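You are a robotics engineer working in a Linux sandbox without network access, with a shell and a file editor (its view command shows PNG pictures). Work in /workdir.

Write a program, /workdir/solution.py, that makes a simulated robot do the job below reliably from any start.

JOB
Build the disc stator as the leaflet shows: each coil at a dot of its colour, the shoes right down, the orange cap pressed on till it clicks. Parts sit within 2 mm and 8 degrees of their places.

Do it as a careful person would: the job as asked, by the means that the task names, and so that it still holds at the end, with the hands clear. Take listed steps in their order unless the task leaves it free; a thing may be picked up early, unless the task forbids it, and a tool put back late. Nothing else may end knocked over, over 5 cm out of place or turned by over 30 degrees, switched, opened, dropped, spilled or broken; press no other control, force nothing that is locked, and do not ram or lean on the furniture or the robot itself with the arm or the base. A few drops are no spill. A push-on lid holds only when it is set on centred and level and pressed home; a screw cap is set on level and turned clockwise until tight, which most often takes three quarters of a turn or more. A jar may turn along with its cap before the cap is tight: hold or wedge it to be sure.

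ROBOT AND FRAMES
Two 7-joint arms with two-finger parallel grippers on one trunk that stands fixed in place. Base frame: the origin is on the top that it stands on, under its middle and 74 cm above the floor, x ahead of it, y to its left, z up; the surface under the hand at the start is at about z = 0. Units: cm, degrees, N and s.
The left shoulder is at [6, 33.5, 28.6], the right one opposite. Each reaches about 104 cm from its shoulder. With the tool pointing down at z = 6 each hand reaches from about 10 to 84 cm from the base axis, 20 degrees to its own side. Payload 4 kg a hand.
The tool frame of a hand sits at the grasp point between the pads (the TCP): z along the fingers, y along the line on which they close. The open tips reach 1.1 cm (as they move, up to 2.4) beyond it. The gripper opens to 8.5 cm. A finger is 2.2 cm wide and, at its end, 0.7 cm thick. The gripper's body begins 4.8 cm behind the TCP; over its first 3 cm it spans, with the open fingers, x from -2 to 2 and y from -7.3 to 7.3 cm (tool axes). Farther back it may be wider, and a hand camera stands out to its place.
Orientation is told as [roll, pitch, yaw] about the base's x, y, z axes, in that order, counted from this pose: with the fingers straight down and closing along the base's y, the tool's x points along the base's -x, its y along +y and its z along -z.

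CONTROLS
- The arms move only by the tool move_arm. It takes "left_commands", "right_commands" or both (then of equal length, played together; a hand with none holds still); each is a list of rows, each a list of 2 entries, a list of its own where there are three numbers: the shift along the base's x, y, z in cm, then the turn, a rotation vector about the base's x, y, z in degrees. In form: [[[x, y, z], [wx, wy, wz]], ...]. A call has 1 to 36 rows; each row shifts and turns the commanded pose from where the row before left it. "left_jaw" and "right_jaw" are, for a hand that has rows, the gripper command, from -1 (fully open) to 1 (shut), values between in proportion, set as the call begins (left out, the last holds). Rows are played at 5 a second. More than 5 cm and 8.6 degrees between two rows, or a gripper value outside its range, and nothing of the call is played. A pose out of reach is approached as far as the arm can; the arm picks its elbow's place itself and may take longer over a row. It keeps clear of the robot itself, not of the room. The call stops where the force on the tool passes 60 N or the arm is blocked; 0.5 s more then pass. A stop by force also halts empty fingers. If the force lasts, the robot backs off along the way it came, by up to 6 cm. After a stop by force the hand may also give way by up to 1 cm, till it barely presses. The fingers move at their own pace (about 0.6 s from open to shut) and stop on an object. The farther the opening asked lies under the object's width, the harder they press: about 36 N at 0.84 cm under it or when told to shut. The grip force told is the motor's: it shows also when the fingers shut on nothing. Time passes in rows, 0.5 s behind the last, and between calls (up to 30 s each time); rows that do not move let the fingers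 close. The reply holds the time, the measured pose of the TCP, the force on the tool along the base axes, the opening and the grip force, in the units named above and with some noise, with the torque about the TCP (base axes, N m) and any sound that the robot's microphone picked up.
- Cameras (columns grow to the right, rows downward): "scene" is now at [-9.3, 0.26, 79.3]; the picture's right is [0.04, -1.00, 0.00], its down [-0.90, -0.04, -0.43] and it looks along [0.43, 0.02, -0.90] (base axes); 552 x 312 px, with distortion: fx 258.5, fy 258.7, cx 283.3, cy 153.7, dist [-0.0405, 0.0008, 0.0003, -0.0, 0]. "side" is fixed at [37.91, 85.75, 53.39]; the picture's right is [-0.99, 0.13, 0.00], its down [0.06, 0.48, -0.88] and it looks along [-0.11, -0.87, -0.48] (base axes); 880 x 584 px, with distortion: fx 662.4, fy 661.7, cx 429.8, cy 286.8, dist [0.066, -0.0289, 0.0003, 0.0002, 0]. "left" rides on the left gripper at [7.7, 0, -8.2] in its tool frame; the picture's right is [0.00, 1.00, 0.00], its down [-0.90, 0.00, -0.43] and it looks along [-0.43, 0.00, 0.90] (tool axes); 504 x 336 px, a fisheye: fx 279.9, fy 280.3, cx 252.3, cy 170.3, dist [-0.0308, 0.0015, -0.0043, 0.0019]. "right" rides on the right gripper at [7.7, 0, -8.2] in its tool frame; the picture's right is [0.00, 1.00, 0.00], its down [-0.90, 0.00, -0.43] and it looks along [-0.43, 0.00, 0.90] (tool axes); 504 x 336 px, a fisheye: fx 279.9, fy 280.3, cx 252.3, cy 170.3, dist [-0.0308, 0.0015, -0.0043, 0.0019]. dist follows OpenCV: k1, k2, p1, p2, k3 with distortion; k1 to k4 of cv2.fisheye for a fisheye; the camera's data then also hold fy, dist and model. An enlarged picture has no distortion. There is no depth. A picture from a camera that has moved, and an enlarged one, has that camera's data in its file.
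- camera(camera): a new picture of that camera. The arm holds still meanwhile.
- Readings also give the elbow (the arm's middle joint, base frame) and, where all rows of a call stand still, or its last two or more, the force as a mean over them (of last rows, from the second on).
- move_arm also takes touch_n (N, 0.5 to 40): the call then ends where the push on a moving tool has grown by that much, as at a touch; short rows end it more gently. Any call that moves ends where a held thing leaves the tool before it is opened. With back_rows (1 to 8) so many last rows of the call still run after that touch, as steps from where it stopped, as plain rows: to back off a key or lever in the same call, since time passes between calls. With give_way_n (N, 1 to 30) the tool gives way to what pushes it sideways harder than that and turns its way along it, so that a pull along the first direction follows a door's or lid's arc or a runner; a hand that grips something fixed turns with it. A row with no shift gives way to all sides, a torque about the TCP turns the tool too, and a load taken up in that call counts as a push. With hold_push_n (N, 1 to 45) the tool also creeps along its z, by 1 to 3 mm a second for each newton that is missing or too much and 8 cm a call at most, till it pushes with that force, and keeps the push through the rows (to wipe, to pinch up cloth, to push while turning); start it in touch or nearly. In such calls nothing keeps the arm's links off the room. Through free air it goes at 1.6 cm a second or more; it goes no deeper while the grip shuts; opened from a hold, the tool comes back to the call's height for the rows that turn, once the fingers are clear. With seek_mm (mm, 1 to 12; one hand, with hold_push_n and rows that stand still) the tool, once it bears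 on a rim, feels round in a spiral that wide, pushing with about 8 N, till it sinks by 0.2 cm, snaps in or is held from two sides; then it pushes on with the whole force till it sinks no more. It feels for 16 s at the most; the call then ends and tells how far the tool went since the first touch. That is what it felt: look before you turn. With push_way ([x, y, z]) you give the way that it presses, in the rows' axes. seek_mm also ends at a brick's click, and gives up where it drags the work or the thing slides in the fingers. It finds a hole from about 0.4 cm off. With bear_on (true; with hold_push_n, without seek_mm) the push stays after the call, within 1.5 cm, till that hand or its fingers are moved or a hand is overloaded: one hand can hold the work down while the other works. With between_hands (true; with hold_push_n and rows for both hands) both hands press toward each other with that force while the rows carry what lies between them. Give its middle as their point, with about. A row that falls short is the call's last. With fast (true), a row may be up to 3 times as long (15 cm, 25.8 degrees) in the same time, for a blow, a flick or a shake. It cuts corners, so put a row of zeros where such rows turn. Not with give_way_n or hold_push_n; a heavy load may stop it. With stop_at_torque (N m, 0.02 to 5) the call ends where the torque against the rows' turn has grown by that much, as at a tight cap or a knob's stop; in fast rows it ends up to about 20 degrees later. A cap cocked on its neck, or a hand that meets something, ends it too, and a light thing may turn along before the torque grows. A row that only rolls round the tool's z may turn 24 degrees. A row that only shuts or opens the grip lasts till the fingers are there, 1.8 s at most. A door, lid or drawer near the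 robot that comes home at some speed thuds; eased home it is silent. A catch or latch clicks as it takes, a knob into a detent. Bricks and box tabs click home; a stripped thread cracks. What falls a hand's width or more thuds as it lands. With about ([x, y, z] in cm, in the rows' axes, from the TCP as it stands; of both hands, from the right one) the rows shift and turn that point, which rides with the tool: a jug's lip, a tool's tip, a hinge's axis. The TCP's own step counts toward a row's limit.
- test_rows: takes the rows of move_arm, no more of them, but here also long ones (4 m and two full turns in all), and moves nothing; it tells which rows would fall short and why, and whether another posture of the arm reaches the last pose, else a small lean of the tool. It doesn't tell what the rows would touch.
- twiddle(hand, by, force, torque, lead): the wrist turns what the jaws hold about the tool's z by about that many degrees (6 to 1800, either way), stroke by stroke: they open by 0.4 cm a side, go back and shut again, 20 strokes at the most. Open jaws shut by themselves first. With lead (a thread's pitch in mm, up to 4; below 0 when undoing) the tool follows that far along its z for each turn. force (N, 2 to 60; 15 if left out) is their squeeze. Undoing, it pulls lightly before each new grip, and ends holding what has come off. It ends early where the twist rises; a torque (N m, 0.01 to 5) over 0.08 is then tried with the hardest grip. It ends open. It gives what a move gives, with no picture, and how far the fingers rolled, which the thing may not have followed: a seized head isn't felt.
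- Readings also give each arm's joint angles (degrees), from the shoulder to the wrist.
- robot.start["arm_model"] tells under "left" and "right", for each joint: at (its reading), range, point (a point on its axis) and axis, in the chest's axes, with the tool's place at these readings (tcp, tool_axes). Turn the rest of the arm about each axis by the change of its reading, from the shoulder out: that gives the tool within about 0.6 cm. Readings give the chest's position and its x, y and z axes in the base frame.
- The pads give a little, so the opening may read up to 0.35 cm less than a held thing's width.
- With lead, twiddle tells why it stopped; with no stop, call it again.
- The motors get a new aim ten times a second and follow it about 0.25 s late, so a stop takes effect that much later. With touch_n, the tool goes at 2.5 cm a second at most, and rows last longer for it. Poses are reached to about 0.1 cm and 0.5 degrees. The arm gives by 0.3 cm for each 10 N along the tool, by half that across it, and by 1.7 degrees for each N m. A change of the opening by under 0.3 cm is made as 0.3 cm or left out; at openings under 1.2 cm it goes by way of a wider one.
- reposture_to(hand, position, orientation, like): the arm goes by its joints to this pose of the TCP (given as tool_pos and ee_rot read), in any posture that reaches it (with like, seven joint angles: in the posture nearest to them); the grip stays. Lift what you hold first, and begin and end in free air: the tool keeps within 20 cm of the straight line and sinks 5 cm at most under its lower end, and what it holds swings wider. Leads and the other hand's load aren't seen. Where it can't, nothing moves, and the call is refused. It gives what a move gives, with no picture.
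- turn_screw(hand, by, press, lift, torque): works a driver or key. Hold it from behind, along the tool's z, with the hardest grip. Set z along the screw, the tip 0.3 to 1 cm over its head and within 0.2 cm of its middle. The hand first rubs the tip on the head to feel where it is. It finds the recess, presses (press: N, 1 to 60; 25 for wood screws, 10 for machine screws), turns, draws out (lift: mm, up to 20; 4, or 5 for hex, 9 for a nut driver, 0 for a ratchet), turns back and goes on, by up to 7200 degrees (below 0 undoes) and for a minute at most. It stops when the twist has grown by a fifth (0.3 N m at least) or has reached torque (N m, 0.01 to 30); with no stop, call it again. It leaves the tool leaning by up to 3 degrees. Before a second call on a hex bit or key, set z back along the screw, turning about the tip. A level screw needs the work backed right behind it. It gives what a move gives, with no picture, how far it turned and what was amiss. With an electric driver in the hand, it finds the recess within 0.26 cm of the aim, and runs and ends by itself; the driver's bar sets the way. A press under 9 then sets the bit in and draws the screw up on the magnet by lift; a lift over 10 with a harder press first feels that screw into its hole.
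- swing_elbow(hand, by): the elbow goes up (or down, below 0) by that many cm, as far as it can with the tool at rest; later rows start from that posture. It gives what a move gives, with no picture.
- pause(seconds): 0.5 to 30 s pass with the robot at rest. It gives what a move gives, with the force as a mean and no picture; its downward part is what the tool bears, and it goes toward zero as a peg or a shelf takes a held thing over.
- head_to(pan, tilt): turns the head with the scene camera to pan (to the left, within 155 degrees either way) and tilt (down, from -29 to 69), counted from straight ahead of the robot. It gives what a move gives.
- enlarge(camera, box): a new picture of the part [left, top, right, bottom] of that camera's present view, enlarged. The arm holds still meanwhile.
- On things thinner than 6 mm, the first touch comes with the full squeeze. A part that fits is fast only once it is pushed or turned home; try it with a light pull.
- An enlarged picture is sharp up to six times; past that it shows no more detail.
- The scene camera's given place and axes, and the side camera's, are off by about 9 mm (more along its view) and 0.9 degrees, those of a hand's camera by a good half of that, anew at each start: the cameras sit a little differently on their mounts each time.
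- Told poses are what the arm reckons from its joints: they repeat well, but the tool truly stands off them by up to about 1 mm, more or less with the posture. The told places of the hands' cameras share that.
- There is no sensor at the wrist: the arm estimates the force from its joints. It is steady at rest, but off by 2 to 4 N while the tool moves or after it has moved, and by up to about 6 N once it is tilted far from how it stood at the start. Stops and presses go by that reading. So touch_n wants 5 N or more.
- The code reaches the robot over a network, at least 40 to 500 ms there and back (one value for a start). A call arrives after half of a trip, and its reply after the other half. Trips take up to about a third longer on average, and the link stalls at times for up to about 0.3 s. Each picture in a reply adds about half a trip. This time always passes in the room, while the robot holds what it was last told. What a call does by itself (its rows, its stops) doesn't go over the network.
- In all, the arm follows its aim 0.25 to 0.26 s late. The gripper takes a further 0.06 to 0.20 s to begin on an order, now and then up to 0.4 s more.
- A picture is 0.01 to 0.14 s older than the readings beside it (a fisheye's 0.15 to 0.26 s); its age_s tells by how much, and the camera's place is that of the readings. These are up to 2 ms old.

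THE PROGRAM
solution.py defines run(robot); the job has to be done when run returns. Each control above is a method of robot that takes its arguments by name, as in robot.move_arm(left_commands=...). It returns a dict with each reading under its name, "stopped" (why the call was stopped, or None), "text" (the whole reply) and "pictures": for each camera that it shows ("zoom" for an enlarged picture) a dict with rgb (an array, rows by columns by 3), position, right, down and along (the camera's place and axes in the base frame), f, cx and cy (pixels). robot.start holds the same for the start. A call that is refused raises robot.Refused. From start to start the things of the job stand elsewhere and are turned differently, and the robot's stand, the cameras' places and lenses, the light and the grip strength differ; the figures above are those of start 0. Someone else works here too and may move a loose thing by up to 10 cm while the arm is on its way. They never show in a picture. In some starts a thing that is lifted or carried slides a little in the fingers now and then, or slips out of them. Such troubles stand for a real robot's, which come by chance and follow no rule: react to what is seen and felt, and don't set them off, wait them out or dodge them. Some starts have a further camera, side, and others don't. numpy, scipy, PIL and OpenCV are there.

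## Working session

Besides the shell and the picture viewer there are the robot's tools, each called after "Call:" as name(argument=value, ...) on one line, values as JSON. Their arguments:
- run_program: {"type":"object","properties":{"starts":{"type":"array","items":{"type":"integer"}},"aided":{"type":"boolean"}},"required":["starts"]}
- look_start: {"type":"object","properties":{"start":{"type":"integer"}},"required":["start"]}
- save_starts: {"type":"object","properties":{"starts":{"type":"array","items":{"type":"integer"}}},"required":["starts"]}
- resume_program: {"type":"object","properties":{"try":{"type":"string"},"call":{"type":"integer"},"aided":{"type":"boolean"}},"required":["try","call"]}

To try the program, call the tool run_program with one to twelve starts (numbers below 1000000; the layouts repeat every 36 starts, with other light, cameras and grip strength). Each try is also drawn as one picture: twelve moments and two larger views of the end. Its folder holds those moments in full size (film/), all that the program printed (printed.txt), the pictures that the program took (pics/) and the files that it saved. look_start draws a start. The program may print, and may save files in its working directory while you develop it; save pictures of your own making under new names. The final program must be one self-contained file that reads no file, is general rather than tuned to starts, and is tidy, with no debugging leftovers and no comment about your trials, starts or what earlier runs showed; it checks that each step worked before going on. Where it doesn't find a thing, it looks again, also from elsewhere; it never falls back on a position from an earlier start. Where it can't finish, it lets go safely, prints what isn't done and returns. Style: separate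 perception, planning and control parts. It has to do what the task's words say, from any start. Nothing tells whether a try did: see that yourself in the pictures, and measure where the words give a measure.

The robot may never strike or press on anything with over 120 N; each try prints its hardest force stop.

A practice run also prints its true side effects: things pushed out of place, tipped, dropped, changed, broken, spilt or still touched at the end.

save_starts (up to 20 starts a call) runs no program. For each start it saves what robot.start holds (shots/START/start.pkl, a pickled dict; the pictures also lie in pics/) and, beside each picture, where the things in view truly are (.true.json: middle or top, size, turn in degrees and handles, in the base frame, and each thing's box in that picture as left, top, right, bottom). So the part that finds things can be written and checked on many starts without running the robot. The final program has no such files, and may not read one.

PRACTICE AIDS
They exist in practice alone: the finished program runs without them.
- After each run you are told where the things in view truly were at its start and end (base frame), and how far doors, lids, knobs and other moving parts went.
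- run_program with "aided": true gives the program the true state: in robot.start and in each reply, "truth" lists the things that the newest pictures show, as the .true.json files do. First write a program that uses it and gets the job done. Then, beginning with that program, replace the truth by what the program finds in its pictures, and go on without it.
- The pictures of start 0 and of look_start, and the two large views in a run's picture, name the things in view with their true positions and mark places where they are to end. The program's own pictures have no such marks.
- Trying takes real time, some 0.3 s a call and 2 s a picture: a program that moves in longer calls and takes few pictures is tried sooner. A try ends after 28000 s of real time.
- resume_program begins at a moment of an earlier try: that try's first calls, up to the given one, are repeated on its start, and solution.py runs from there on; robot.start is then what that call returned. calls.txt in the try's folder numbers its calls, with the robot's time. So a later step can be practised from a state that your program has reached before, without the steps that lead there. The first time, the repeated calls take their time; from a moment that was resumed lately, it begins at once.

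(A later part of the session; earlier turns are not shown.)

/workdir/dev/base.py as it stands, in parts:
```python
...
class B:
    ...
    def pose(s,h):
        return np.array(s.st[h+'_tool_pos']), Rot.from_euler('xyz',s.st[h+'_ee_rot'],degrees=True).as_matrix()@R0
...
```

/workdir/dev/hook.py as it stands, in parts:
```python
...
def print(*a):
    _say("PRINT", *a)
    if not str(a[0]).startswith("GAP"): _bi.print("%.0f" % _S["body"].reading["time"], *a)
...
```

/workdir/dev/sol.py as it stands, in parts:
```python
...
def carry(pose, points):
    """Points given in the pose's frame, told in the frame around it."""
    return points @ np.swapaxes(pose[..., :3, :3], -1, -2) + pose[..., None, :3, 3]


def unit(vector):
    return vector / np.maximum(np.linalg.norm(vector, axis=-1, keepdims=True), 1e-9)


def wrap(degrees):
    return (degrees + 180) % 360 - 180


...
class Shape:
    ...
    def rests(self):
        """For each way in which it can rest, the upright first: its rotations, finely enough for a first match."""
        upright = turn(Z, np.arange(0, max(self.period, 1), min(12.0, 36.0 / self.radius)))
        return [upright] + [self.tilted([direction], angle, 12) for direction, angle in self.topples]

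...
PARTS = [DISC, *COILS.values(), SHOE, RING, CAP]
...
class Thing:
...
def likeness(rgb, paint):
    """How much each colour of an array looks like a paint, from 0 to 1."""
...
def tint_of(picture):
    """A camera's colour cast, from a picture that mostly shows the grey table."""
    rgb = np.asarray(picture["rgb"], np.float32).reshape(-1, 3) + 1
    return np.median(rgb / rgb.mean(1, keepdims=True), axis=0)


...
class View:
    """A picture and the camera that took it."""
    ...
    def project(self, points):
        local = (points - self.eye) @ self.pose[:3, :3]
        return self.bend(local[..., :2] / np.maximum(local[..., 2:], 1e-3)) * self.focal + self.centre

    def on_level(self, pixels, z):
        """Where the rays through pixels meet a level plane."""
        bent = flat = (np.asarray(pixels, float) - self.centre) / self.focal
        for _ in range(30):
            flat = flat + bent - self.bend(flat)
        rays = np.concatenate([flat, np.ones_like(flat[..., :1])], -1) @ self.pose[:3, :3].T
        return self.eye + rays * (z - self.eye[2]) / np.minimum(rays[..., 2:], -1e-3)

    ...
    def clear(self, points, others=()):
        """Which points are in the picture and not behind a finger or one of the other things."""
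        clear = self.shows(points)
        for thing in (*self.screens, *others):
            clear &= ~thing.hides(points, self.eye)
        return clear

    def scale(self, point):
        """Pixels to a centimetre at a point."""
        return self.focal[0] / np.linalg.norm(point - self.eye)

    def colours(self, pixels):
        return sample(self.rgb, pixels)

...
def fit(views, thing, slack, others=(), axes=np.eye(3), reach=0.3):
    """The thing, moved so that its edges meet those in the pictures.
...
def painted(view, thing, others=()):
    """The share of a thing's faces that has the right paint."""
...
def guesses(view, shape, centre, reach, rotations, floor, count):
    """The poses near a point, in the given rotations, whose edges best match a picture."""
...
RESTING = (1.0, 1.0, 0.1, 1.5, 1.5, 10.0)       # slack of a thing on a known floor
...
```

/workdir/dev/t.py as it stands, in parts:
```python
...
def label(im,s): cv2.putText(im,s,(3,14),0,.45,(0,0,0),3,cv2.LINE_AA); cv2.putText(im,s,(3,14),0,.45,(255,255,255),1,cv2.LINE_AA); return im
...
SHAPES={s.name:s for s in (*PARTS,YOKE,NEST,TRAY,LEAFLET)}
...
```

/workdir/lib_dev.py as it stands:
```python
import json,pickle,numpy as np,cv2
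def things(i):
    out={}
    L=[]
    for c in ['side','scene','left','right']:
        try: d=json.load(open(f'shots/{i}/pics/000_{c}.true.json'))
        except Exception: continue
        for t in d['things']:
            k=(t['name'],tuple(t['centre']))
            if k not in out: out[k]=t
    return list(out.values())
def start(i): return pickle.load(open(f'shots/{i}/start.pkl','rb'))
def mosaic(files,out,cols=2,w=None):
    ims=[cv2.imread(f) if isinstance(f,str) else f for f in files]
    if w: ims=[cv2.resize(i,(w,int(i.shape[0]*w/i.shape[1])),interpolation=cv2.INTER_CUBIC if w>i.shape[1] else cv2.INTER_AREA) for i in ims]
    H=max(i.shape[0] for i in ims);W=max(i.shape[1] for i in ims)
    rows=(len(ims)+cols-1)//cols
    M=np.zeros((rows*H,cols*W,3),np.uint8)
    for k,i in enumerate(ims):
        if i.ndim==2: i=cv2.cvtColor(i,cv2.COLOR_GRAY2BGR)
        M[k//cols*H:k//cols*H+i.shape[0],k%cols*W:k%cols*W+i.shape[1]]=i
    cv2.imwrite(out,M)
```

```bash
cd /workdir && python3 -c "
from lib_dev import *
import numpy as np
ims=[]
for i in range(36):
    s=start(i)
    if 'side' in s['pictures']:
        ims.append(s['pictures']['side']['rgb']); print(i, np.round(s['pictures']['side']['position']), end='; ')
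print(len(ims))
mosaic(ims[:12], '/tmp/m.png', 4, 480)
print()
print([ (np.round(start(i)['left_tool_pos']).tolist(), np.round(start(i)['right_tool_pos']).tolist()) for i in range(0,36,3)])
"
```

```text
0 [38. 86. 53.]; 1 [-44. -46.  43.]; 2 [15. 99. 51.]; 3 [130. -45.  38.]; 4 [165. -31.  49.]; 5 [-60. 108.  56.]; 6 [ 44. -79.  54.]; 7 [-95. 124.  77.]; 8 [  40. -109.   33.]; 9 [ -9. 128.  42.]; 10 [ 62. -75.  34.]; 11 [-65. 100.  56.]; 12 [  1. 117.  43.]; 13 [ 88. -80.  40.]; 14 [-23. 130.  56.]; 15 [126. -54.  42.]; 16 [50. 97. 45.]; 17 [110.  65.  38.]; 18 [-2. 97. 53.]; 19 [ 10. 108.  49.]; 20 [-95. 142.  44.]; 21 [-58. -64.  56.]; 22 [127.  33.  51.]; 23 [133. -42.  42.]; 24 [ 85. -37.  49.]; 25 [ 73. -55.  39.]; 26 [138. -30.  40.]; 27 [  7. -86.  40.]; 28 [-12. 101.  54.]; 29 [  7. 138.  46.]; 30 [ 16. 107.  32.]; 31 [ 57. -69.  41.]; 32 [ 38. 106.  47.]; 33 [134. -29.  51.]; 34 [ 36. -64.  40.]; 35 [ -5. 106.  41.]; 36

[([44.0, 14.0, 30.0], [43.0, -16.0, 32.0]), ([45.0, 9.0, 31.0], [47.0, -27.0, 32.0]), ([49.0, 24.0, 26.0], [43.0, -16.0, 26.0]), ([41.0, 35.0, 30.0], [46.0, -5.0, 26.0]), ([44.0, 54.0, 34.0], [37.0, 6.0, 23.0]), ([43.0, 16.0, 35.0], [48.0, -25.0, 25.0]), ([44.0, 42.0, 30.0], [38.0, -2.0, 33.0]), ([45.0, 48.0, 29.0], [37.0, 5.0, 34.0]), ([49.0, 56.0, 26.0], [38.0, 2.0, 25.0]), ([40.0, 22.0, 33.0], [44.0, -13.0, 34.0]), ([45.0, 50.0, 32.0], [37.0, 6.0, 30.0]), ([43.0, 16.0, 31.0], [52.0, -25.0, 27.0])]
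```

View /tmp/m.png

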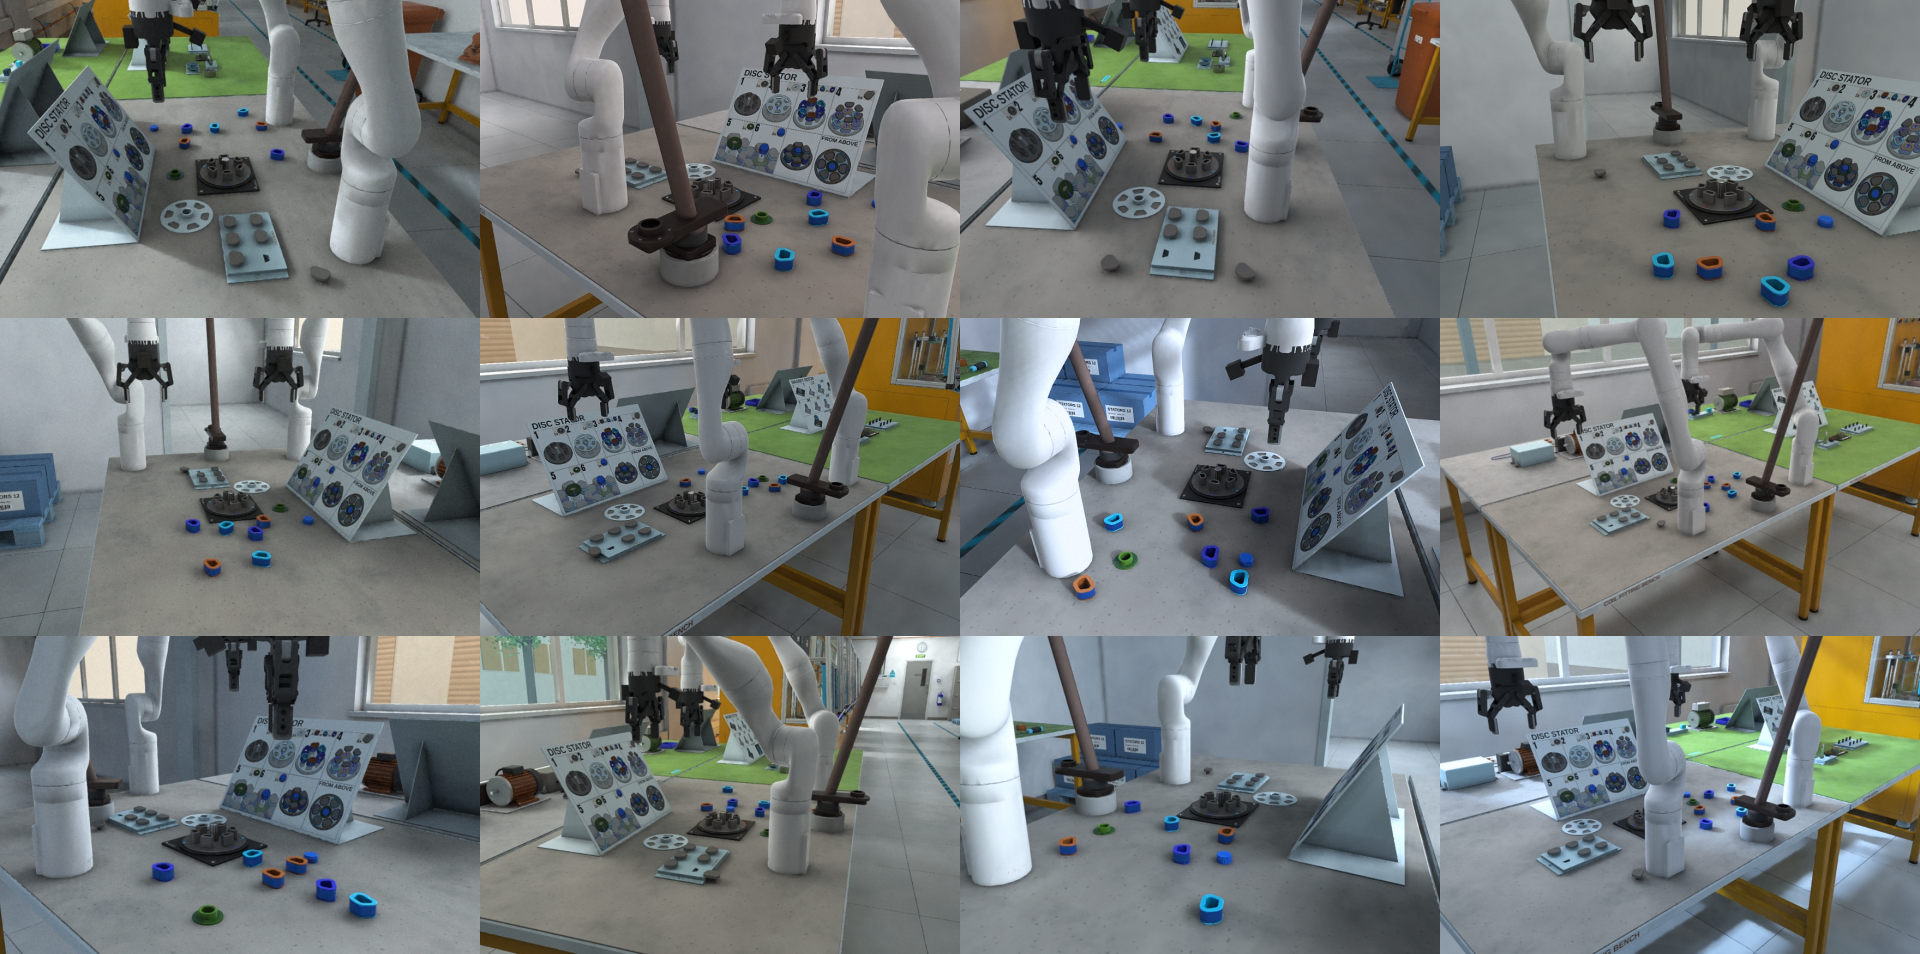

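```bash
cd /workdir && grep -n "known\|HANDLE\|PRINT T\|PRINT S\|scan" runs/016_start13/log.txt | cut -c1-190 | awk '{$2="";$3="";print}' | head -48; python3 -c "
from lib_dev import *
import numpy as np, cv2
s=start(13)
mosaic([s['pictures'][k]['rgb'][...,::-1].copy() for k in ('scene','left','right','side')], '/tmp/m.png', 2, 800)
"
```

```text
7:   known nest [28.5, 22.28, 0.0] yaw 0.3 tilt 0.0 s 1.00
8:   known yoke [28.5, 22.28, 0.0] yaw 0.3 tilt 0.0 s 1.00
9:   known leaflet [58.73, 29.22, 13.39] yaw 4.0 tilt 57.3 s 0.75
10:   known tray [26.34, 49.83, 0.0] yaw 0.3 tilt 0.0 s 0.65
11:   known lock cap [43.77, -0.33, 0.0] yaw 0.0 tilt 0.0 s 0.89
12:   known blue coil [12.25, -0.53, 0.0] yaw 77.9 tilt 0.0 s 0.87
13:   known red coil [8.38, 8.33, 0.0] yaw -37.2 tilt 0.0 s 0.85
14:   known red coil [39.53, -8.63, 0.0] yaw -56.4 tilt 0.0 s 0.84
15:   known connectio [41.29, 21.11, 0.0] yaw 0.0 tilt 0.0 s 0.78
16:   known blue coil [37.32, 9.86, 0.0] yaw 40.9 tilt 0.0 s 0.77
17:   known pole shoe [23.98, 44.34, 0.4] yaw -0.8 tilt 0.0 s 0.75
18:   known insulatin [39.37, 38.85, 0.0] yaw 47.5 tilt 0.0 s 0.73
19:   known pole shoe [23.97, 49.89, 0.4] yaw -0.4 tilt 0.0 s 0.73
20:   known pole shoe [29.97, 44.31, 0.4] yaw 0.3 tilt 0.0 s 0.71
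21:   known pole shoe [30.03, 49.92, 0.4] yaw -0.9 tilt 0.0 s 0.70
22:   known pole shoe [30.02, 55.46, 0.4] yaw -0.7 tilt 0.0 s 0.69
23:   known pole shoe [3.52, 55.27, 0.0] yaw -19.5 tilt 0.0 s 0.52
36:   HANDLE insulatin [40.09, 38.52, 0.0] yaw 47.5 tilt 0.0 s 0.73 after call 34
74:   HANDLE blue coil [38.04, 9.52, 0.0] yaw 40.9 tilt 0.0 s 0.77 after call 49
85:   PRINT Trying again: the blue coil slipped out of the fingers.
88:   scan [38.0, 10.0, 4.0] ['blue coil [12.98, -0.86, 0.0] yaw 77.9 tilt 0.0 s 0.87', 'blue coil [37.48, 10.1, 0.0] yaw 42.7 tilt 0.0 s 0.89'] tray [27.06, 49.5, 0.0] yaw 0.3 tilt
89:   HANDLE red coil [40.25, -8.96, 0.0] yaw -56.4 tilt 0.0 s 0.84 after call 60
111:   HANDLE blue coil [37.48, 10.1, 0.0] yaw 42.7 tilt 0.0 s 0.89 after call 75
133:   HANDLE blue coil [12.98, -0.86, 0.0] yaw 77.9 tilt 0.0 s 0.87 after call 90
149:   HANDLE blue coil [17.22, 0.94, 0.0] yaw 80.0 tilt 0.0 s 1.00 after call 103
152:   PRINT Trying again: the blue coil is not where it was.
154:   scan [17.0, 1.0, 1.0] ['blue coil [11.75, -0.15, 1.62] yaw 153.6 tilt 89.2 s 0.82'] tray [27.06, 49.5, 0.0] yaw 0.3 tilt 0.0 s 0.65
155:   HANDLE red coil [9.1, 8.0, 0.0] yaw -37.2 tilt 0.0 s 0.85 after call 107
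170:   HANDLE red coil [20.22, 3.94, 0.0] yaw -60.0 tilt 0.0 s 1.00 after call 119
192:   HANDLE blue coil [11.75, -0.15, 1.62] yaw 153.6 tilt 89.2 s 0.82 after call 134
211:   HANDLE blue coil [23.46, 3.95, 0.36] yaw -0.0 tilt 12.8 s 1.00 after call 149
235:   known nest [29.22, 21.94, 0.0] yaw 0.3 tilt 0.0 s 1.00
236:   known yoke [29.19, 21.99, 0.02] yaw 30.0 tilt 0.0 s 1.00
237:   known leaflet [59.45, 28.88, 13.39] yaw 4.0 tilt 57.3 s 0.75
238:   known tray [27.06, 49.5, 0.0] yaw 0.3 tilt 0.0 s 0.65
239:   known lock cap [44.49, -0.67, 0.0] yaw 0.0 tilt 0.0 s 0.89
240:   known connectio [42.01, 20.78, 0.0] yaw 0.0 tilt 0.0 s 0.78
241:   known pole shoe [24.7, 44.0, 0.4] yaw -0.8 tilt 0.0 s 0.75
242:   known pole shoe [24.7, 49.56, 0.4] yaw -0.4 tilt 0.0 s 0.73
243:   known pole shoe [30.69, 43.98, 0.4] yaw 0.3 tilt 0.0 s 0.71
244:   known pole shoe [30.76, 49.58, 0.4] yaw -0.9 tilt 0.0 s 0.70
245:   known pole shoe [30.74, 55.12, 0.4] yaw -0.7 tilt 0.0 s 0.69
246:   known pole shoe [4.24, 54.94, 0.0] yaw -19.5 tilt 0.0 s 0.52
248:   known nest [29.22, 21.94, 0.0] yaw 0.3 tilt 0.0 s 1.00
249:   known yoke [29.19, 21.99, 0.02] yaw 30.0 tilt 0.0 s 1.00
250:   known leaflet [59.45, 28.88, 13.39] yaw 4.0 tilt 57.3 s 0.75
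251:   known tray [27.06, 49.5, 0.0] yaw 0.3 tilt 0.0 s 0.65
252:   known lock cap [44.49, -0.67, 0.0] yaw 0.0 tilt 0.0 s 0.89
```

View /tmp/m.png

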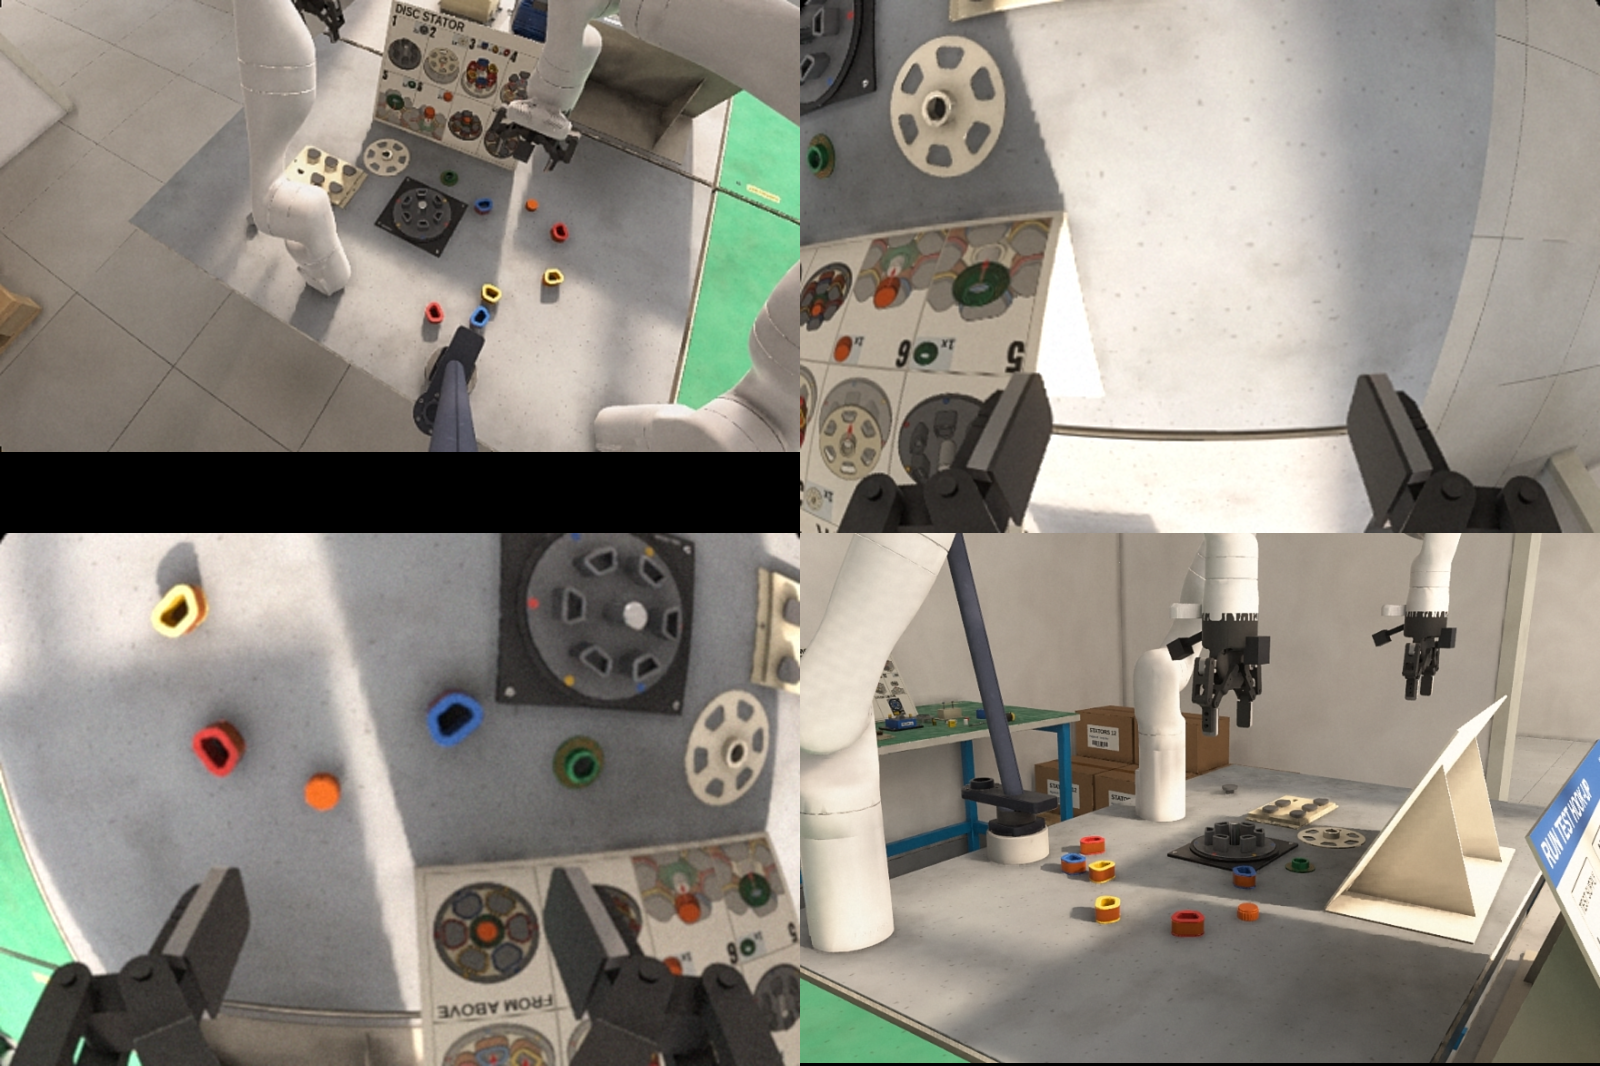

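```bash
cd /workdir && cat lib_dev.py dev/t.py | head -120; cat dev/ed.py; python3 -c "
from lib_dev import *
print(things(13)[:3] if isinstance(things(13), list) else list(things(13).items())[:3])"; du -sh shots; df -h /workdir | tail -1
```

```text
import json,pickle,numpy as np,cv2
def things(i):
    out={}
    L=[]
    for c in ['side','scene','left','right']:
        try: d=json.load(open(f'shots/{i}/pics/000_{c}.true.json'))
        except Exception: continue
        for t in d['things']:
            k=(t['name'],tuple(t['centre']))
            if k not in out: out[k]=t
    return list(out.values())
def start(i): return pickle.load(open(f'shots/{i}/start.pkl','rb'))
def mosaic(files,out,cols=2,w=None):
    ims=[cv2.imread(f) if isinstance(f,str) else f for f in files]
    if w: ims=[cv2.resize(i,(w,int(i.shape[0]*w/i.shape[1])),interpolation=cv2.INTER_CUBIC if w>i.shape[1] else cv2.INTER_AREA) for i in ims]
    H=max(i.shape[0] for i in ims);W=max(i.shape[1] for i in ims)
    rows=(len(ims)+cols-1)//cols
    M=np.zeros((rows*H,cols*W,3),np.uint8)
    for k,i in enumerate(ims):
        if i.ndim==2: i=cv2.cvtColor(i,cv2.COLOR_GRAY2BGR)
        M[k//cols*H:k//cols*H+i.shape[0],k%cols*W:k%cols*W+i.shape[1]]=i
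    cv2.imwrite(out,M)
# offline helpers: from t import *
import sys,glob,pickle,time,json,os
sys.path.insert(0,'/workdir'); sys.path.insert(0,'/workdir/dev')
open('/workdir/dev/sol.py','w').write(''.join(open(f).read() for f in sorted(glob.glob('/workdir/src/s*.py'))))
from sol import *
import sol
from lib_dev import things,start,mosaic
np.set_printoptions(precision=2,suppress=True,linewidth=160)
def overlay(view,things,others=(),crop=None,size=400):
    """BGR picture with the things' visible edge points."""
    im=np.clip(view.rgb,0,255).astype('u1')[...,::-1].copy(); x0=y0=0
    if crop is not None:
        c=view.project(things[0].middle if crop is True else np.array(crop[0])); h=int(view.scale(things[0].middle if crop is True else np.array(crop[0]))*(things[0].shape.radius*1.5 if crop is True else crop[1]))+4
        x0,y0=int(c[0])-h,int(c[1])-h
        im=cv2.warpAffine(im,np.float32([[1,0,-x0],[0,1,-y0]]),(2*h,2*h))
    sc=size/im.shape[1]; im=cv2.resize(im,None,fx=sc,fy=sc,interpolation=cv2.INTER_CUBIC)
    for t in things:
        seen,w,px,n=outline_in(view,t,[o for o in others if o is not t])
        for u,k in zip(px,w):
            u=(u-(x0,y0)+.5)*sc-.5
            cv2.circle(im,(int(u[0]*16),int(u[1]*16)),14,(255,0,255) if k>.9 else (255,255,0),-1,cv2.LINE_AA,4)
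    return im
def label(im,s): cv2.putText(im,s,(3,14),0,.45,(0,0,0),3,cv2.LINE_AA); cv2.putText(im,s,(3,14),0,.45,(255,255,255),1,cv2.LINE_AA); return im
def tell(t): return f"{t.shape.name[:9]} {t.pose[:3,3].round(2).tolist()} yaw {yaw_of(t.pose):.1f} tilt {tilt_of(t.pose):.1f} s {t.score:.2f}"
SHAPES={s.name:s for s in (*PARTS,YOKE,NEST,TRAY,LEAFLET)}
class Log:
    def __init__(s,run):
        s.dir=run if os.path.isdir(str(run)) else sorted(glob.glob(f'/workdir/runs/{run}*'))[-1]
        s.start=int(s.dir.split('start')[-1].split('_')[0])%36
        s.ev=pickle.load(open(s.dir+'/log.pkl','rb'))
        s.views={i:e for i,(k,e) in enumerate(s.ev) if k=='view'}; s.fits=[e for k,e in s.ev if k=='fit']
    def view(s,i):
        e=s.views[i]; p=dict(e['picture'],rgb=cv2.imdecode(e['picture']['rgb'],1))
        v=View(p,tint_of(start(s.start)['pictures'][p['camera']]) if 'tint' not in e else e['tint'],tool=e['tool'],screens=fingers(e['tool'],e['opening']) if e['tool'] is not None else (),away=e.get('away') or (e['pose'][2,3]-2)/max(-e['pose'][2,2],.5)); v.pose=e['pose']; v.index=i; return v
    def built(s,i):
        e=s.views[i]; y=dict(e['things'])['yoke']; return [Thing(SHAPES[n],y@p) for n,p in e['built']]
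    def show(s,i,size=400,crop=None):
        T={}
        for f in s.fits:
            if f['views'][-1]==i and (f['name'] not in T or f['score']>T[f['name']].score or f['by']!='confirm'): T[f['name']]=Thing(SHAPES[f['name']],f['pose'],f['score'])
        T=list(T.values())
        return label(overlay(s.view(i),T,T+(s.built(i) if s.views[i]['built'] else []),size=size,crop=crop if T else None),f"{i} {s.views[i]['by'][-2]} "+' '.join('%.2f'%t.score for t in T))
def detail(view,t,size=520,others=()):
    """contrast-stretched crop, edge map, with per-point agreement (green good, red bad)"""
    c=view.project(t.middle); h=int(view.scale(t.middle)*t.shape.radius*1.15)+4; x0,y0=int(c[0])-h,int(c[1])-h
    W=lambda a:cv2.resize(cv2.warpAffine(a,np.float32([[1,0,-x0],[0,1,-y0]]),(2*h,2*h)),(size,size),interpolation=cv2.INTER_CUBIC)
    im=W(view.rgb)[...,::-1]; lo,hi=np.percentile(im[size//5:-size//5,size//5:-size//5],[1,90]); im=np.clip((im-lo)/(hi-lo)*170+40,0,255).astype('u1').copy()
    e=cv2.cvtColor(np.clip(W(np.linalg.norm(view.edges,axis=2))*255,0,255).astype('u1'),cv2.COLOR_GRAY2BGR)
    seen,w,px,n=outline_in(view,t,others); a=(sample(view.edges,px)*doubled(n)).sum(1)
    for u,k in zip(px,a):
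        u=(u-(x0,y0)+.5)*size/2/h-.5
        for o in (im,e): cv2.circle(o,(int(u[0]*16),int(u[1]*16)),24,(0,255,0) if k>.5 else (0,200,255) if k>.25 else (0,0,255),-1,cv2.LINE_AA,4)
    return [im,e]
def sub(p,a,b,n=1):
    import glob; p=glob.glob('/workdir/src/'+p+'*')[0] if '/' not in p else p
    s=open(p).read(); assert a in s,(p,a[:60]); open(p,'w').write(s.replace(a,b) if n==0 else s.replace(a,b,n))
def between(p,a,b,new):
    import glob; p=glob.glob('/workdir/src/'+p+'*')[0] if '/' not in p else p
    s=open(p).read(); i=s.index(a); j=s.index(b,i+1) if b else len(s); open(p,'w').write(s[:i]+new+s[j:])
[{'name': 'insulating disc', 'centre': [40.0, 38.5, 0.7], 'size': [12.1, 11.9, 1.4], 'yaw': -73.0, 'tilt': 0, 'foot_top_z': [0.0, 1.4], 'box': [547, 324, 622, 348]}, {'name': 'red coil', 'centre': [9.1, 8.3, 1.1], 'size': [3.3, 4.1, 2.2], 'yaw': -38.0, 'tilt': 0, 'foot_top_z': [0.0, 2.2], 'box': [307, 334, 336, 354]}, {'name': 'pole shoe', 'centre': [30.6, 55.0, 1.3], 'size': [2.7, 3.6, 1.8], 'yaw': 0.0, 'tilt': 0, 'foot_top_z': [0.4, 2.2], 'box': [564, 292, 582, 301]}]
158M	shots
/dev/vda        252G  2.2G   79G   3% /
```

Call:
save_starts(starts=[100,101,102,103,104,105,106,107,108,109,110,111,112,113,114,115,116,117,118,119])

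```text
shots/100: start.pkl, pics/000_scene.true.json, pics/000_right.true.json, pics/000_left.true.json, pics/000_side.true.json
shots/101: start.pkl, pics/000_scene.true.json, pics/000_right.true.json, pics/000_left.true.json, pics/000_side.true.json
shots/102: start.pkl, pics/000_scene.true.json, pics/000_right.true.json, pics/000_left.true.json, pics/000_side.true.json
shots/103: start.pkl, pics/000_scene.true.json, pics/000_right.true.json, pics/000_left.true.json, pics/000_side.true.json
shots/104: start.pkl, pics/000_scene.true.json, pics/000_right.true.json, pics/000_left.true.json, pics/000_side.true.json
shots/105: start.pkl, pics/000_scene.true.json, pics/000_right.true.json, pics/000_left.true.json, pics/000_side.true.json
shots/106: start.pkl, pics/000_scene.true.json, pics/000_right.true.json, pics/000_left.true.json, pics/000_side.true.json
shots/107: start.pkl, pics/000_scene.true.json, pics/000_right.true.json, pics/000_left.true.json, pics/000_side.true.json
shots/108: start.pkl, pics/000_scene.true.json, pics/000_right.true.json, pics/000_left.true.json, pics/000_side.true.json
shots/109: start.pkl, pics/000_scene.true.json, pics/000_right.true.json, pics/000_left.true.json, pics/000_side.true.json
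shots/110: start.pkl, pics/000_scene.true.json, pics/000_right.true.json, pics/000_left.true.json, pics/000_side.true.json
shots/111: start.pkl, pics/000_scene.true.json, pics/000_right.true.json, pics/000_left.true.json, pics/000_side.true.json
shots/112: start.pkl, pics/000_scene.true.json, pics/000_right.true.json, pics/000_left.true.json, pics/000_side.true.json
shots/113: start.pkl, pics/000_scene.true.json, pics/000_right.true.json, pics/000_left.true.json, pics/000_side.true.json
shots/114: start.pkl, pics/000_scene.true.json, pics/000_right.true.json, pics/000_left.true.json, pics/000_side.true.json
shots/115: start.pkl, pics/000_scene.true.json, pics/000_right.true.json, pics/000_left.true.json, pics/000_side.true.json
shots/116: start.pkl, pics/000_scene.true.json, pics/000_right.true.json, pics/000_left.true.json, pics/000_side.true.json
shots/117: start.pkl, pics/000_scene.true.json, pics/000_right.true.json, pics/000_left.true.json, pics/000_side.true.json
shots/118: start.pkl, pics/000_scene.true.json, pics/000_right.true.json, pics/000_left.true.json, pics/000_side.true.json
shots/119: start.pkl, pics/000_scene.true.json, pics/000_right.true.json, pics/000_left.true.json, pics/000_side.true.json
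```

Call:
save_starts(starts=[120,121,122,123,124,125,126,127,128,129,130,131,132,133,134,135,49,85,157,193])

```text
shots/120: start.pkl, pics/000_scene.true.json, pics/000_right.true.json, pics/000_left.true.json, pics/000_side.true.json
shots/121: start.pkl, pics/000_scene.true.json, pics/000_right.true.json, pics/000_left.true.json, pics/000_side.true.json
shots/122: start.pkl, pics/000_scene.true.json, pics/000_right.true.json, pics/000_left.true.json, pics/000_side.true.json
shots/123: start.pkl, pics/000_scene.true.json, pics/000_right.true.json, pics/000_left.true.json, pics/000_side.true.json
shots/124: start.pkl, pics/000_scene.true.json, pics/000_right.true.json, pics/000_left.true.json, pics/000_side.true.json
shots/125: start.pkl, pics/000_scene.true.json, pics/000_right.true.json, pics/000_left.true.json, pics/000_side.true.json
shots/126: start.pkl, pics/000_scene.true.json, pics/000_right.true.json, pics/000_left.true.json, pics/000_side.true.json
shots/127: start.pkl, pics/000_scene.true.json, pics/000_right.true.json, pics/000_left.true.json, pics/000_side.true.json
shots/128: start.pkl, pics/000_scene.true.json, pics/000_right.true.json, pics/000_left.true.json, pics/000_side.true.json
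shots/129: start.pkl, pics/000_scene.true.json, pics/000_right.true.json, pics/000_left.true.json, pics/000_side.true.json
shots/130: start.pkl, pics/000_scene.true.json, pics/000_right.true.json, pics/000_left.true.json, pics/000_side.true.json
shots/131: start.pkl, pics/000_scene.true.json, pics/000_right.true.json, pics/000_left.true.json, pics/000_side.true.json
shots/132: start.pkl, pics/000_scene.true.json, pics/000_right.true.json, pics/000_left.true.json, pics/000_side.true.json
shots/133: start.pkl, pics/000_scene.true.json, pics/000_right.true.json, pics/000_left.true.json, pics/000_side.true.json
shots/134: start.pkl, pics/000_scene.true.json, pics/000_right.true.json, pics/000_left.true.json, pics/000_side.true.json
shots/135: start.pkl, pics/000_scene.true.json, pics/000_right.true.json, pics/000_left.true.json, pics/000_side.true.json
shots/49: start.pkl, pics/000_scene.true.json, pics/000_right.true.json, pics/000_left.true.json, pics/000_side.true.json
shots/85: start.pkl, pics/000_scene.true.json, pics/000_right.true.json, pics/000_left.true.json, pics/000_side.true.json
shots/157: start.pkl, pics/000_scene.true.json, pics/000_right.true.json, pics/000_left.true.json, pics/000_side.true.json
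shots/193: start.pkl, pics/000_scene.true.json, pics/000_right.true.json, pics/000_left.true.json, pics/000_side.true.json
```

```bash
cd /workdir && cat > dev/colours.py <<'EOF'
import sys; sys.path.insert(0,'/workdir/dev')
from t import *
ids=sorted(int(d) for d in os.listdir('shots') if d.isdigit())
ims=[]
for i in ids:
    s=start(i); ims.append(label(s['pictures']['scene']['rgb'][40:280,110:450,::-1].copy(),str(i)))
mosaic(ims[:40],'/tmp/m.png',8,250); mosaic(ims[36:],'/tmp/m2.png',8,250)
EOF
python3 dev/colours.py
```

```text
(no output)
```

View /tmp/m2.png

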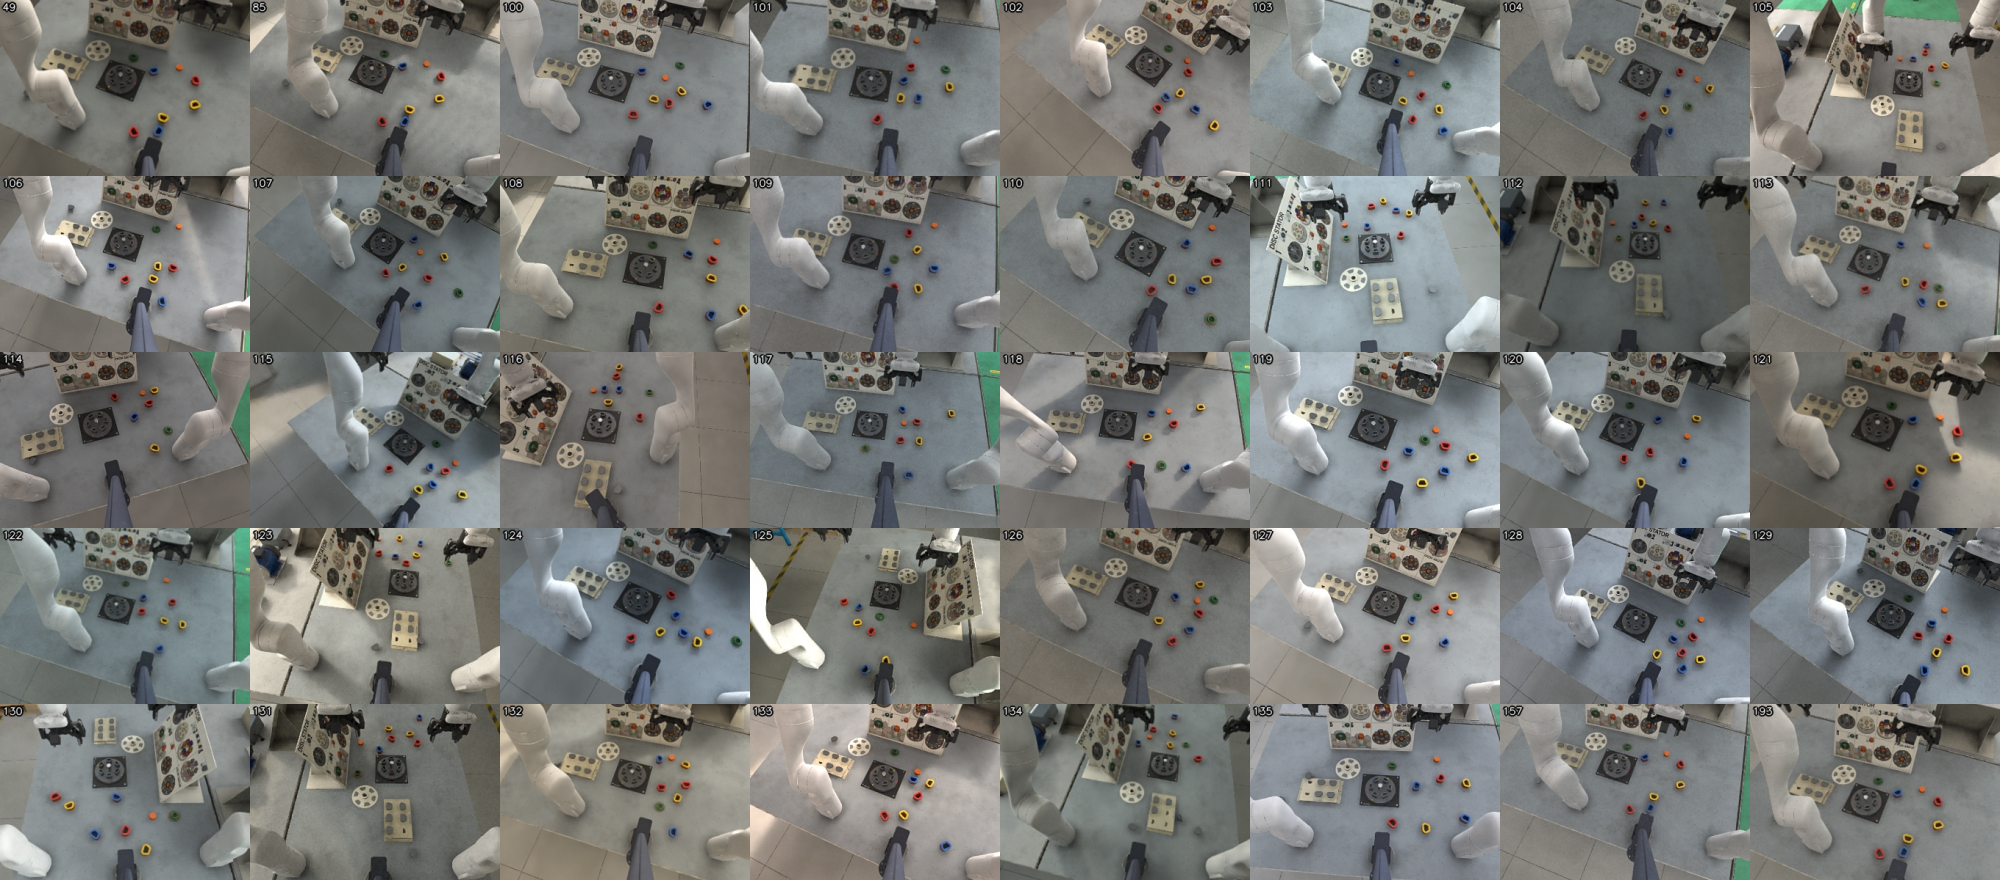

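```bash
cd /workdir && cat > dev/colours.py <<'EOF'
import sys; sys.path.insert(0,'/workdir/dev')
from t import *
ids=sorted(int(d) for d in os.listdir('shots') if d.isdigit())
out=[]
for i in ids:
    s=start(i)
    for cam in ('left','right','side'):
        p=s['pictures'][cam]; v=View(p,tint_of(p))
        T=json.load(open(f'shots/{i}/pics/000_{cam}.true.json'))['things']
        for t in T:
            sh=SHAPES.get(t['name'])
            if sh not in PARTS or t.get('tilt',0)>5: continue
            b=t['box']; c=np.array(t['centre']); fl=t['foot_top_z'][0]
            if min(b[:2])<3 or b[2]>v.size[0]-3 or b[3]>v.size[1]-3 or v.scale(c)<5.5: continue
            q=v.on_level(np.array([(b[0]+b[2])/2,(b[1]+b[3])/2]),c[2])
            g=guesses(v,sh,q,0.5,sh.rests[0],fl,1)
            if not g: continue
            th=fit([v],Thing(sh,g[0]),RESTING)
            pts=carry(th.pose,sh.skin); n=sh.skin_normals@th.pose[:3,:3].T
            w=np.maximum((unit(v.eye-pts)*n).sum(1),0)*v.clear(pts,[th])
            out.append(dict(i=i,cam=cam,name=sh.name,pose=th.pose,score=th.score,col=v.colours(v.project(pts)),w=w,painted=painted(v,th),tint=tint_of(p)))
pickle.dump(out,open('/tmp/colours.pkl','wb')); print(len(out))
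EOF
time python3 dev/colours.py; cat > dev/colours2.py <<'EOF'
import sys; sys.path.insert(0,'/workdir/dev')
from t import *
O=[o for o in pickle.load(open('/tmp/colours.pkl','rb')) if o['score']>.5]
for sh in PARTS:
    rows=[]
    for o in O:
        if o['name']!=sh.name: continue
        own=(sh.skin_paints==sh.paint)*o['w']>0.3
        if not own.any(): continue
        like=sum(likeness(o['col'],p)*(sh.skin_paints==p) for p in set(sh.skin_paints)); ow=(sh.skin_paints==sh.paint)
        pt=min(like@o['w']/(o['w'].sum()+.01),2*(like*ow)@o['w']/(ow@o['w']+.01))
        c=np.median(o['col'][own],0); h=cv2.cvtColor(c.astype('f4').reshape(1,1,3),cv2.COLOR_RGB2HSV)[0,0]; h[0]=wrap(h[0]) if sh.paint=='red' else h[0]
        rows.append((pt,*h,o['i'],o['cam'][0],(c*o['tint']).round()))
    A=np.array([r[:4] for r in rows]); print(sh.name,len(rows),'hue',np.percentile(A[:,1],[0,2,50,98,100]).round(),'sat',np.percentile(A[:,2],[0,2,50,98,100]),'val',np.percentile(A[:,3],[0,2,50,98,100]).round())
    for r in sorted(rows,key=lambda r:r[0])[:5]: print('    p %.2f h %.0f s %.2f v %.0f'%r[:4],*r[4:])
EOF
python3 dev/colours2.py
```

```text
Traceback (most recent call last):
  File "/workdir/dev/colours.py", line 13, in <module>
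    b=t['box']; c=np.array(t['centre']); fl=t['foot_top_z'][0]
      ~^^^^^^^
KeyError: 'box'

real	0m1.708s
user	0m1.653s
sys	0m0.137s
Traceback (most recent call last):
  File "/workdir/dev/colours2.py", line 3, in <module>
    O=[o for o in pickle.load(open('/tmp/colours.pkl','rb')) if o['score']>.5]
                              ~~~~^^^^^^^^^^^^^^^^^^^^^^^^^
FileNotFoundError: [Errno 2] No such file or directory: '/tmp/colours.pkl'
```

```bash
cd /workdir && sed -i "s/if sh not in PARTS or t.get('tilt',0)>5: continue/if sh not in PARTS or t.get('tilt',0)>5 or 'box' not in t: continue/" dev/colours.py && time python3 dev/colours.py && python3 dev/colours2.py
```

```text
1471
insulating disc 137 hue [ 14.  29.  38.  55. 138.] sat [0.01 0.05 0.13 0.18 0.21] val [ 67.  81. 153. 233. 257.]
    p 0.99 h 35 s 0.14 v 125 6 s [133. 117. 101.]
    p 1.00 h 34 s 0.19 v 90 125 s [92. 85. 70.]
    p 1.00 h 49 s 0.18 v 67 103 s [68. 66. 54.]
    p 1.00 h 41 s 0.14 v 81 13 s [87. 78. 64.]
    p 1.00 h 40 s 0.16 v 107 130 s [102. 104.  92.]
red coil 173 hue [-3. -1.  2.  3.  5.] sat [0.45 0.48 0.62 0.7  0.72] val [ 94. 114. 172. 217. 232.]
    p 0.58 h -0 s 0.53 v 140 27 s [140.  66.  64.]
    p 0.63 h 1 s 0.47 v 171 116 l [166.  93.  93.]
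    p 0.64 h -0 s 0.45 v 186 113 s [173. 105. 106.]
    p 0.66 h -2 s 0.47 v 138 22 s [147.  75.  68.]
    p 0.67 h 2 s 0.55 v 175 113 s [163.  84.  82.]
yellow coil 161 hue [36. 39. 44. 53. 67.] sat [0.21 0.46 0.68 0.82 0.85] val [141. 155. 200. 248. 252.]
    p 0.00 h 67 s 0.21 v 252 13 r [254. 251. 194.]
    p 0.01 h 57 s 0.32 v 243 11 r [248. 242. 159.]
    p 0.33 h 55 s 0.46 v 229 13 s [245. 222. 115.]
    p 0.43 h 53 s 0.47 v 222 13 s [238. 211. 109.]
    p 0.45 h 36 s 0.49 v 173 27 s [174. 142.  87.]
blue coil 167 hue [215. 216. 219. 223. 224.] sat [0.39 0.43 0.57 0.67 0.68] val [ 69.  99. 147. 198. 208.]
    p 0.43 h 220 s 0.39 v 154 116 l [ 91. 114. 158.]
    p 0.51 h 220 s 0.44 v 174 111 l [ 92. 125. 180.]
    p 0.52 h 217 s 0.44 v 152 117 s [ 85. 112. 149.]
    p 0.52 h 223 s 0.43 v 151 127 s [ 90. 103. 143.]
    p 0.54 h 220 s 0.45 v 129 131 l [ 72.  93. 123.]
pole shoe 372 hue [  1.  11.  52. 341. 359.] sat [0.   0.01 0.03 0.09 0.14] val [ 34.  66.  95. 131. 167.]
    p 0.66 h 32 s 0.08 v 93 133 r [96. 90. 81.]
    p 0.69 h 35 s 0.10 v 92 133 r [95. 89. 79.]
    p 0.72 h 17 s 0.05 v 92 11 s [99. 89. 80.]
    p 0.73 h 235 s 0.01 v 75 17 s [75. 77. 71.]
    p 0.74 h 37 s 0.04 v 94 11 s [100.  93.  83.]
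connection ring 127 hue [ 84.  93. 135. 151. 155.] sat [0.25 0.26 0.36 0.52 0.53] val [ 32.  53.  93. 137. 147.]
    p 0.24 h 100 s 0.25 v 115 111 l [ 90. 117.  89.]
    p 0.30 h 98 s 0.29 v 75 23 l [61. 76. 52.]
    p 0.31 h 112 s 0.25 v 99 30 l [ 76. 102.  76.]
    p 0.33 h 92 s 0.31 v 82 193 r [67. 83. 57.]
    p 0.33 h 93 s 0.27 v 99 112 l [ 83. 100.  72.]
lock cap 118 hue [14. 18. 21. 26. 31.] sat [0.56 0.58 0.73 0.81 0.83] val [ 89. 105. 187. 235. 242.]
    p 0.45 h 18 s 0.58 v 192 116 l [187. 116.  84.]
    p 0.46 h 20 s 0.61 v 211 111 l [201. 126.  84.]
    p 0.48 h 23 s 0.61 v 226 16 r [237. 144.  84.]
    p 0.50 h 19 s 0.77 v 89 30 s [85. 42. 21.]
    p 0.52 h 20 s 0.81 v 127 126 s [127.  58.  24.]
real	1m31.032s
user	1m30.096s
sys	0m0.680s
```

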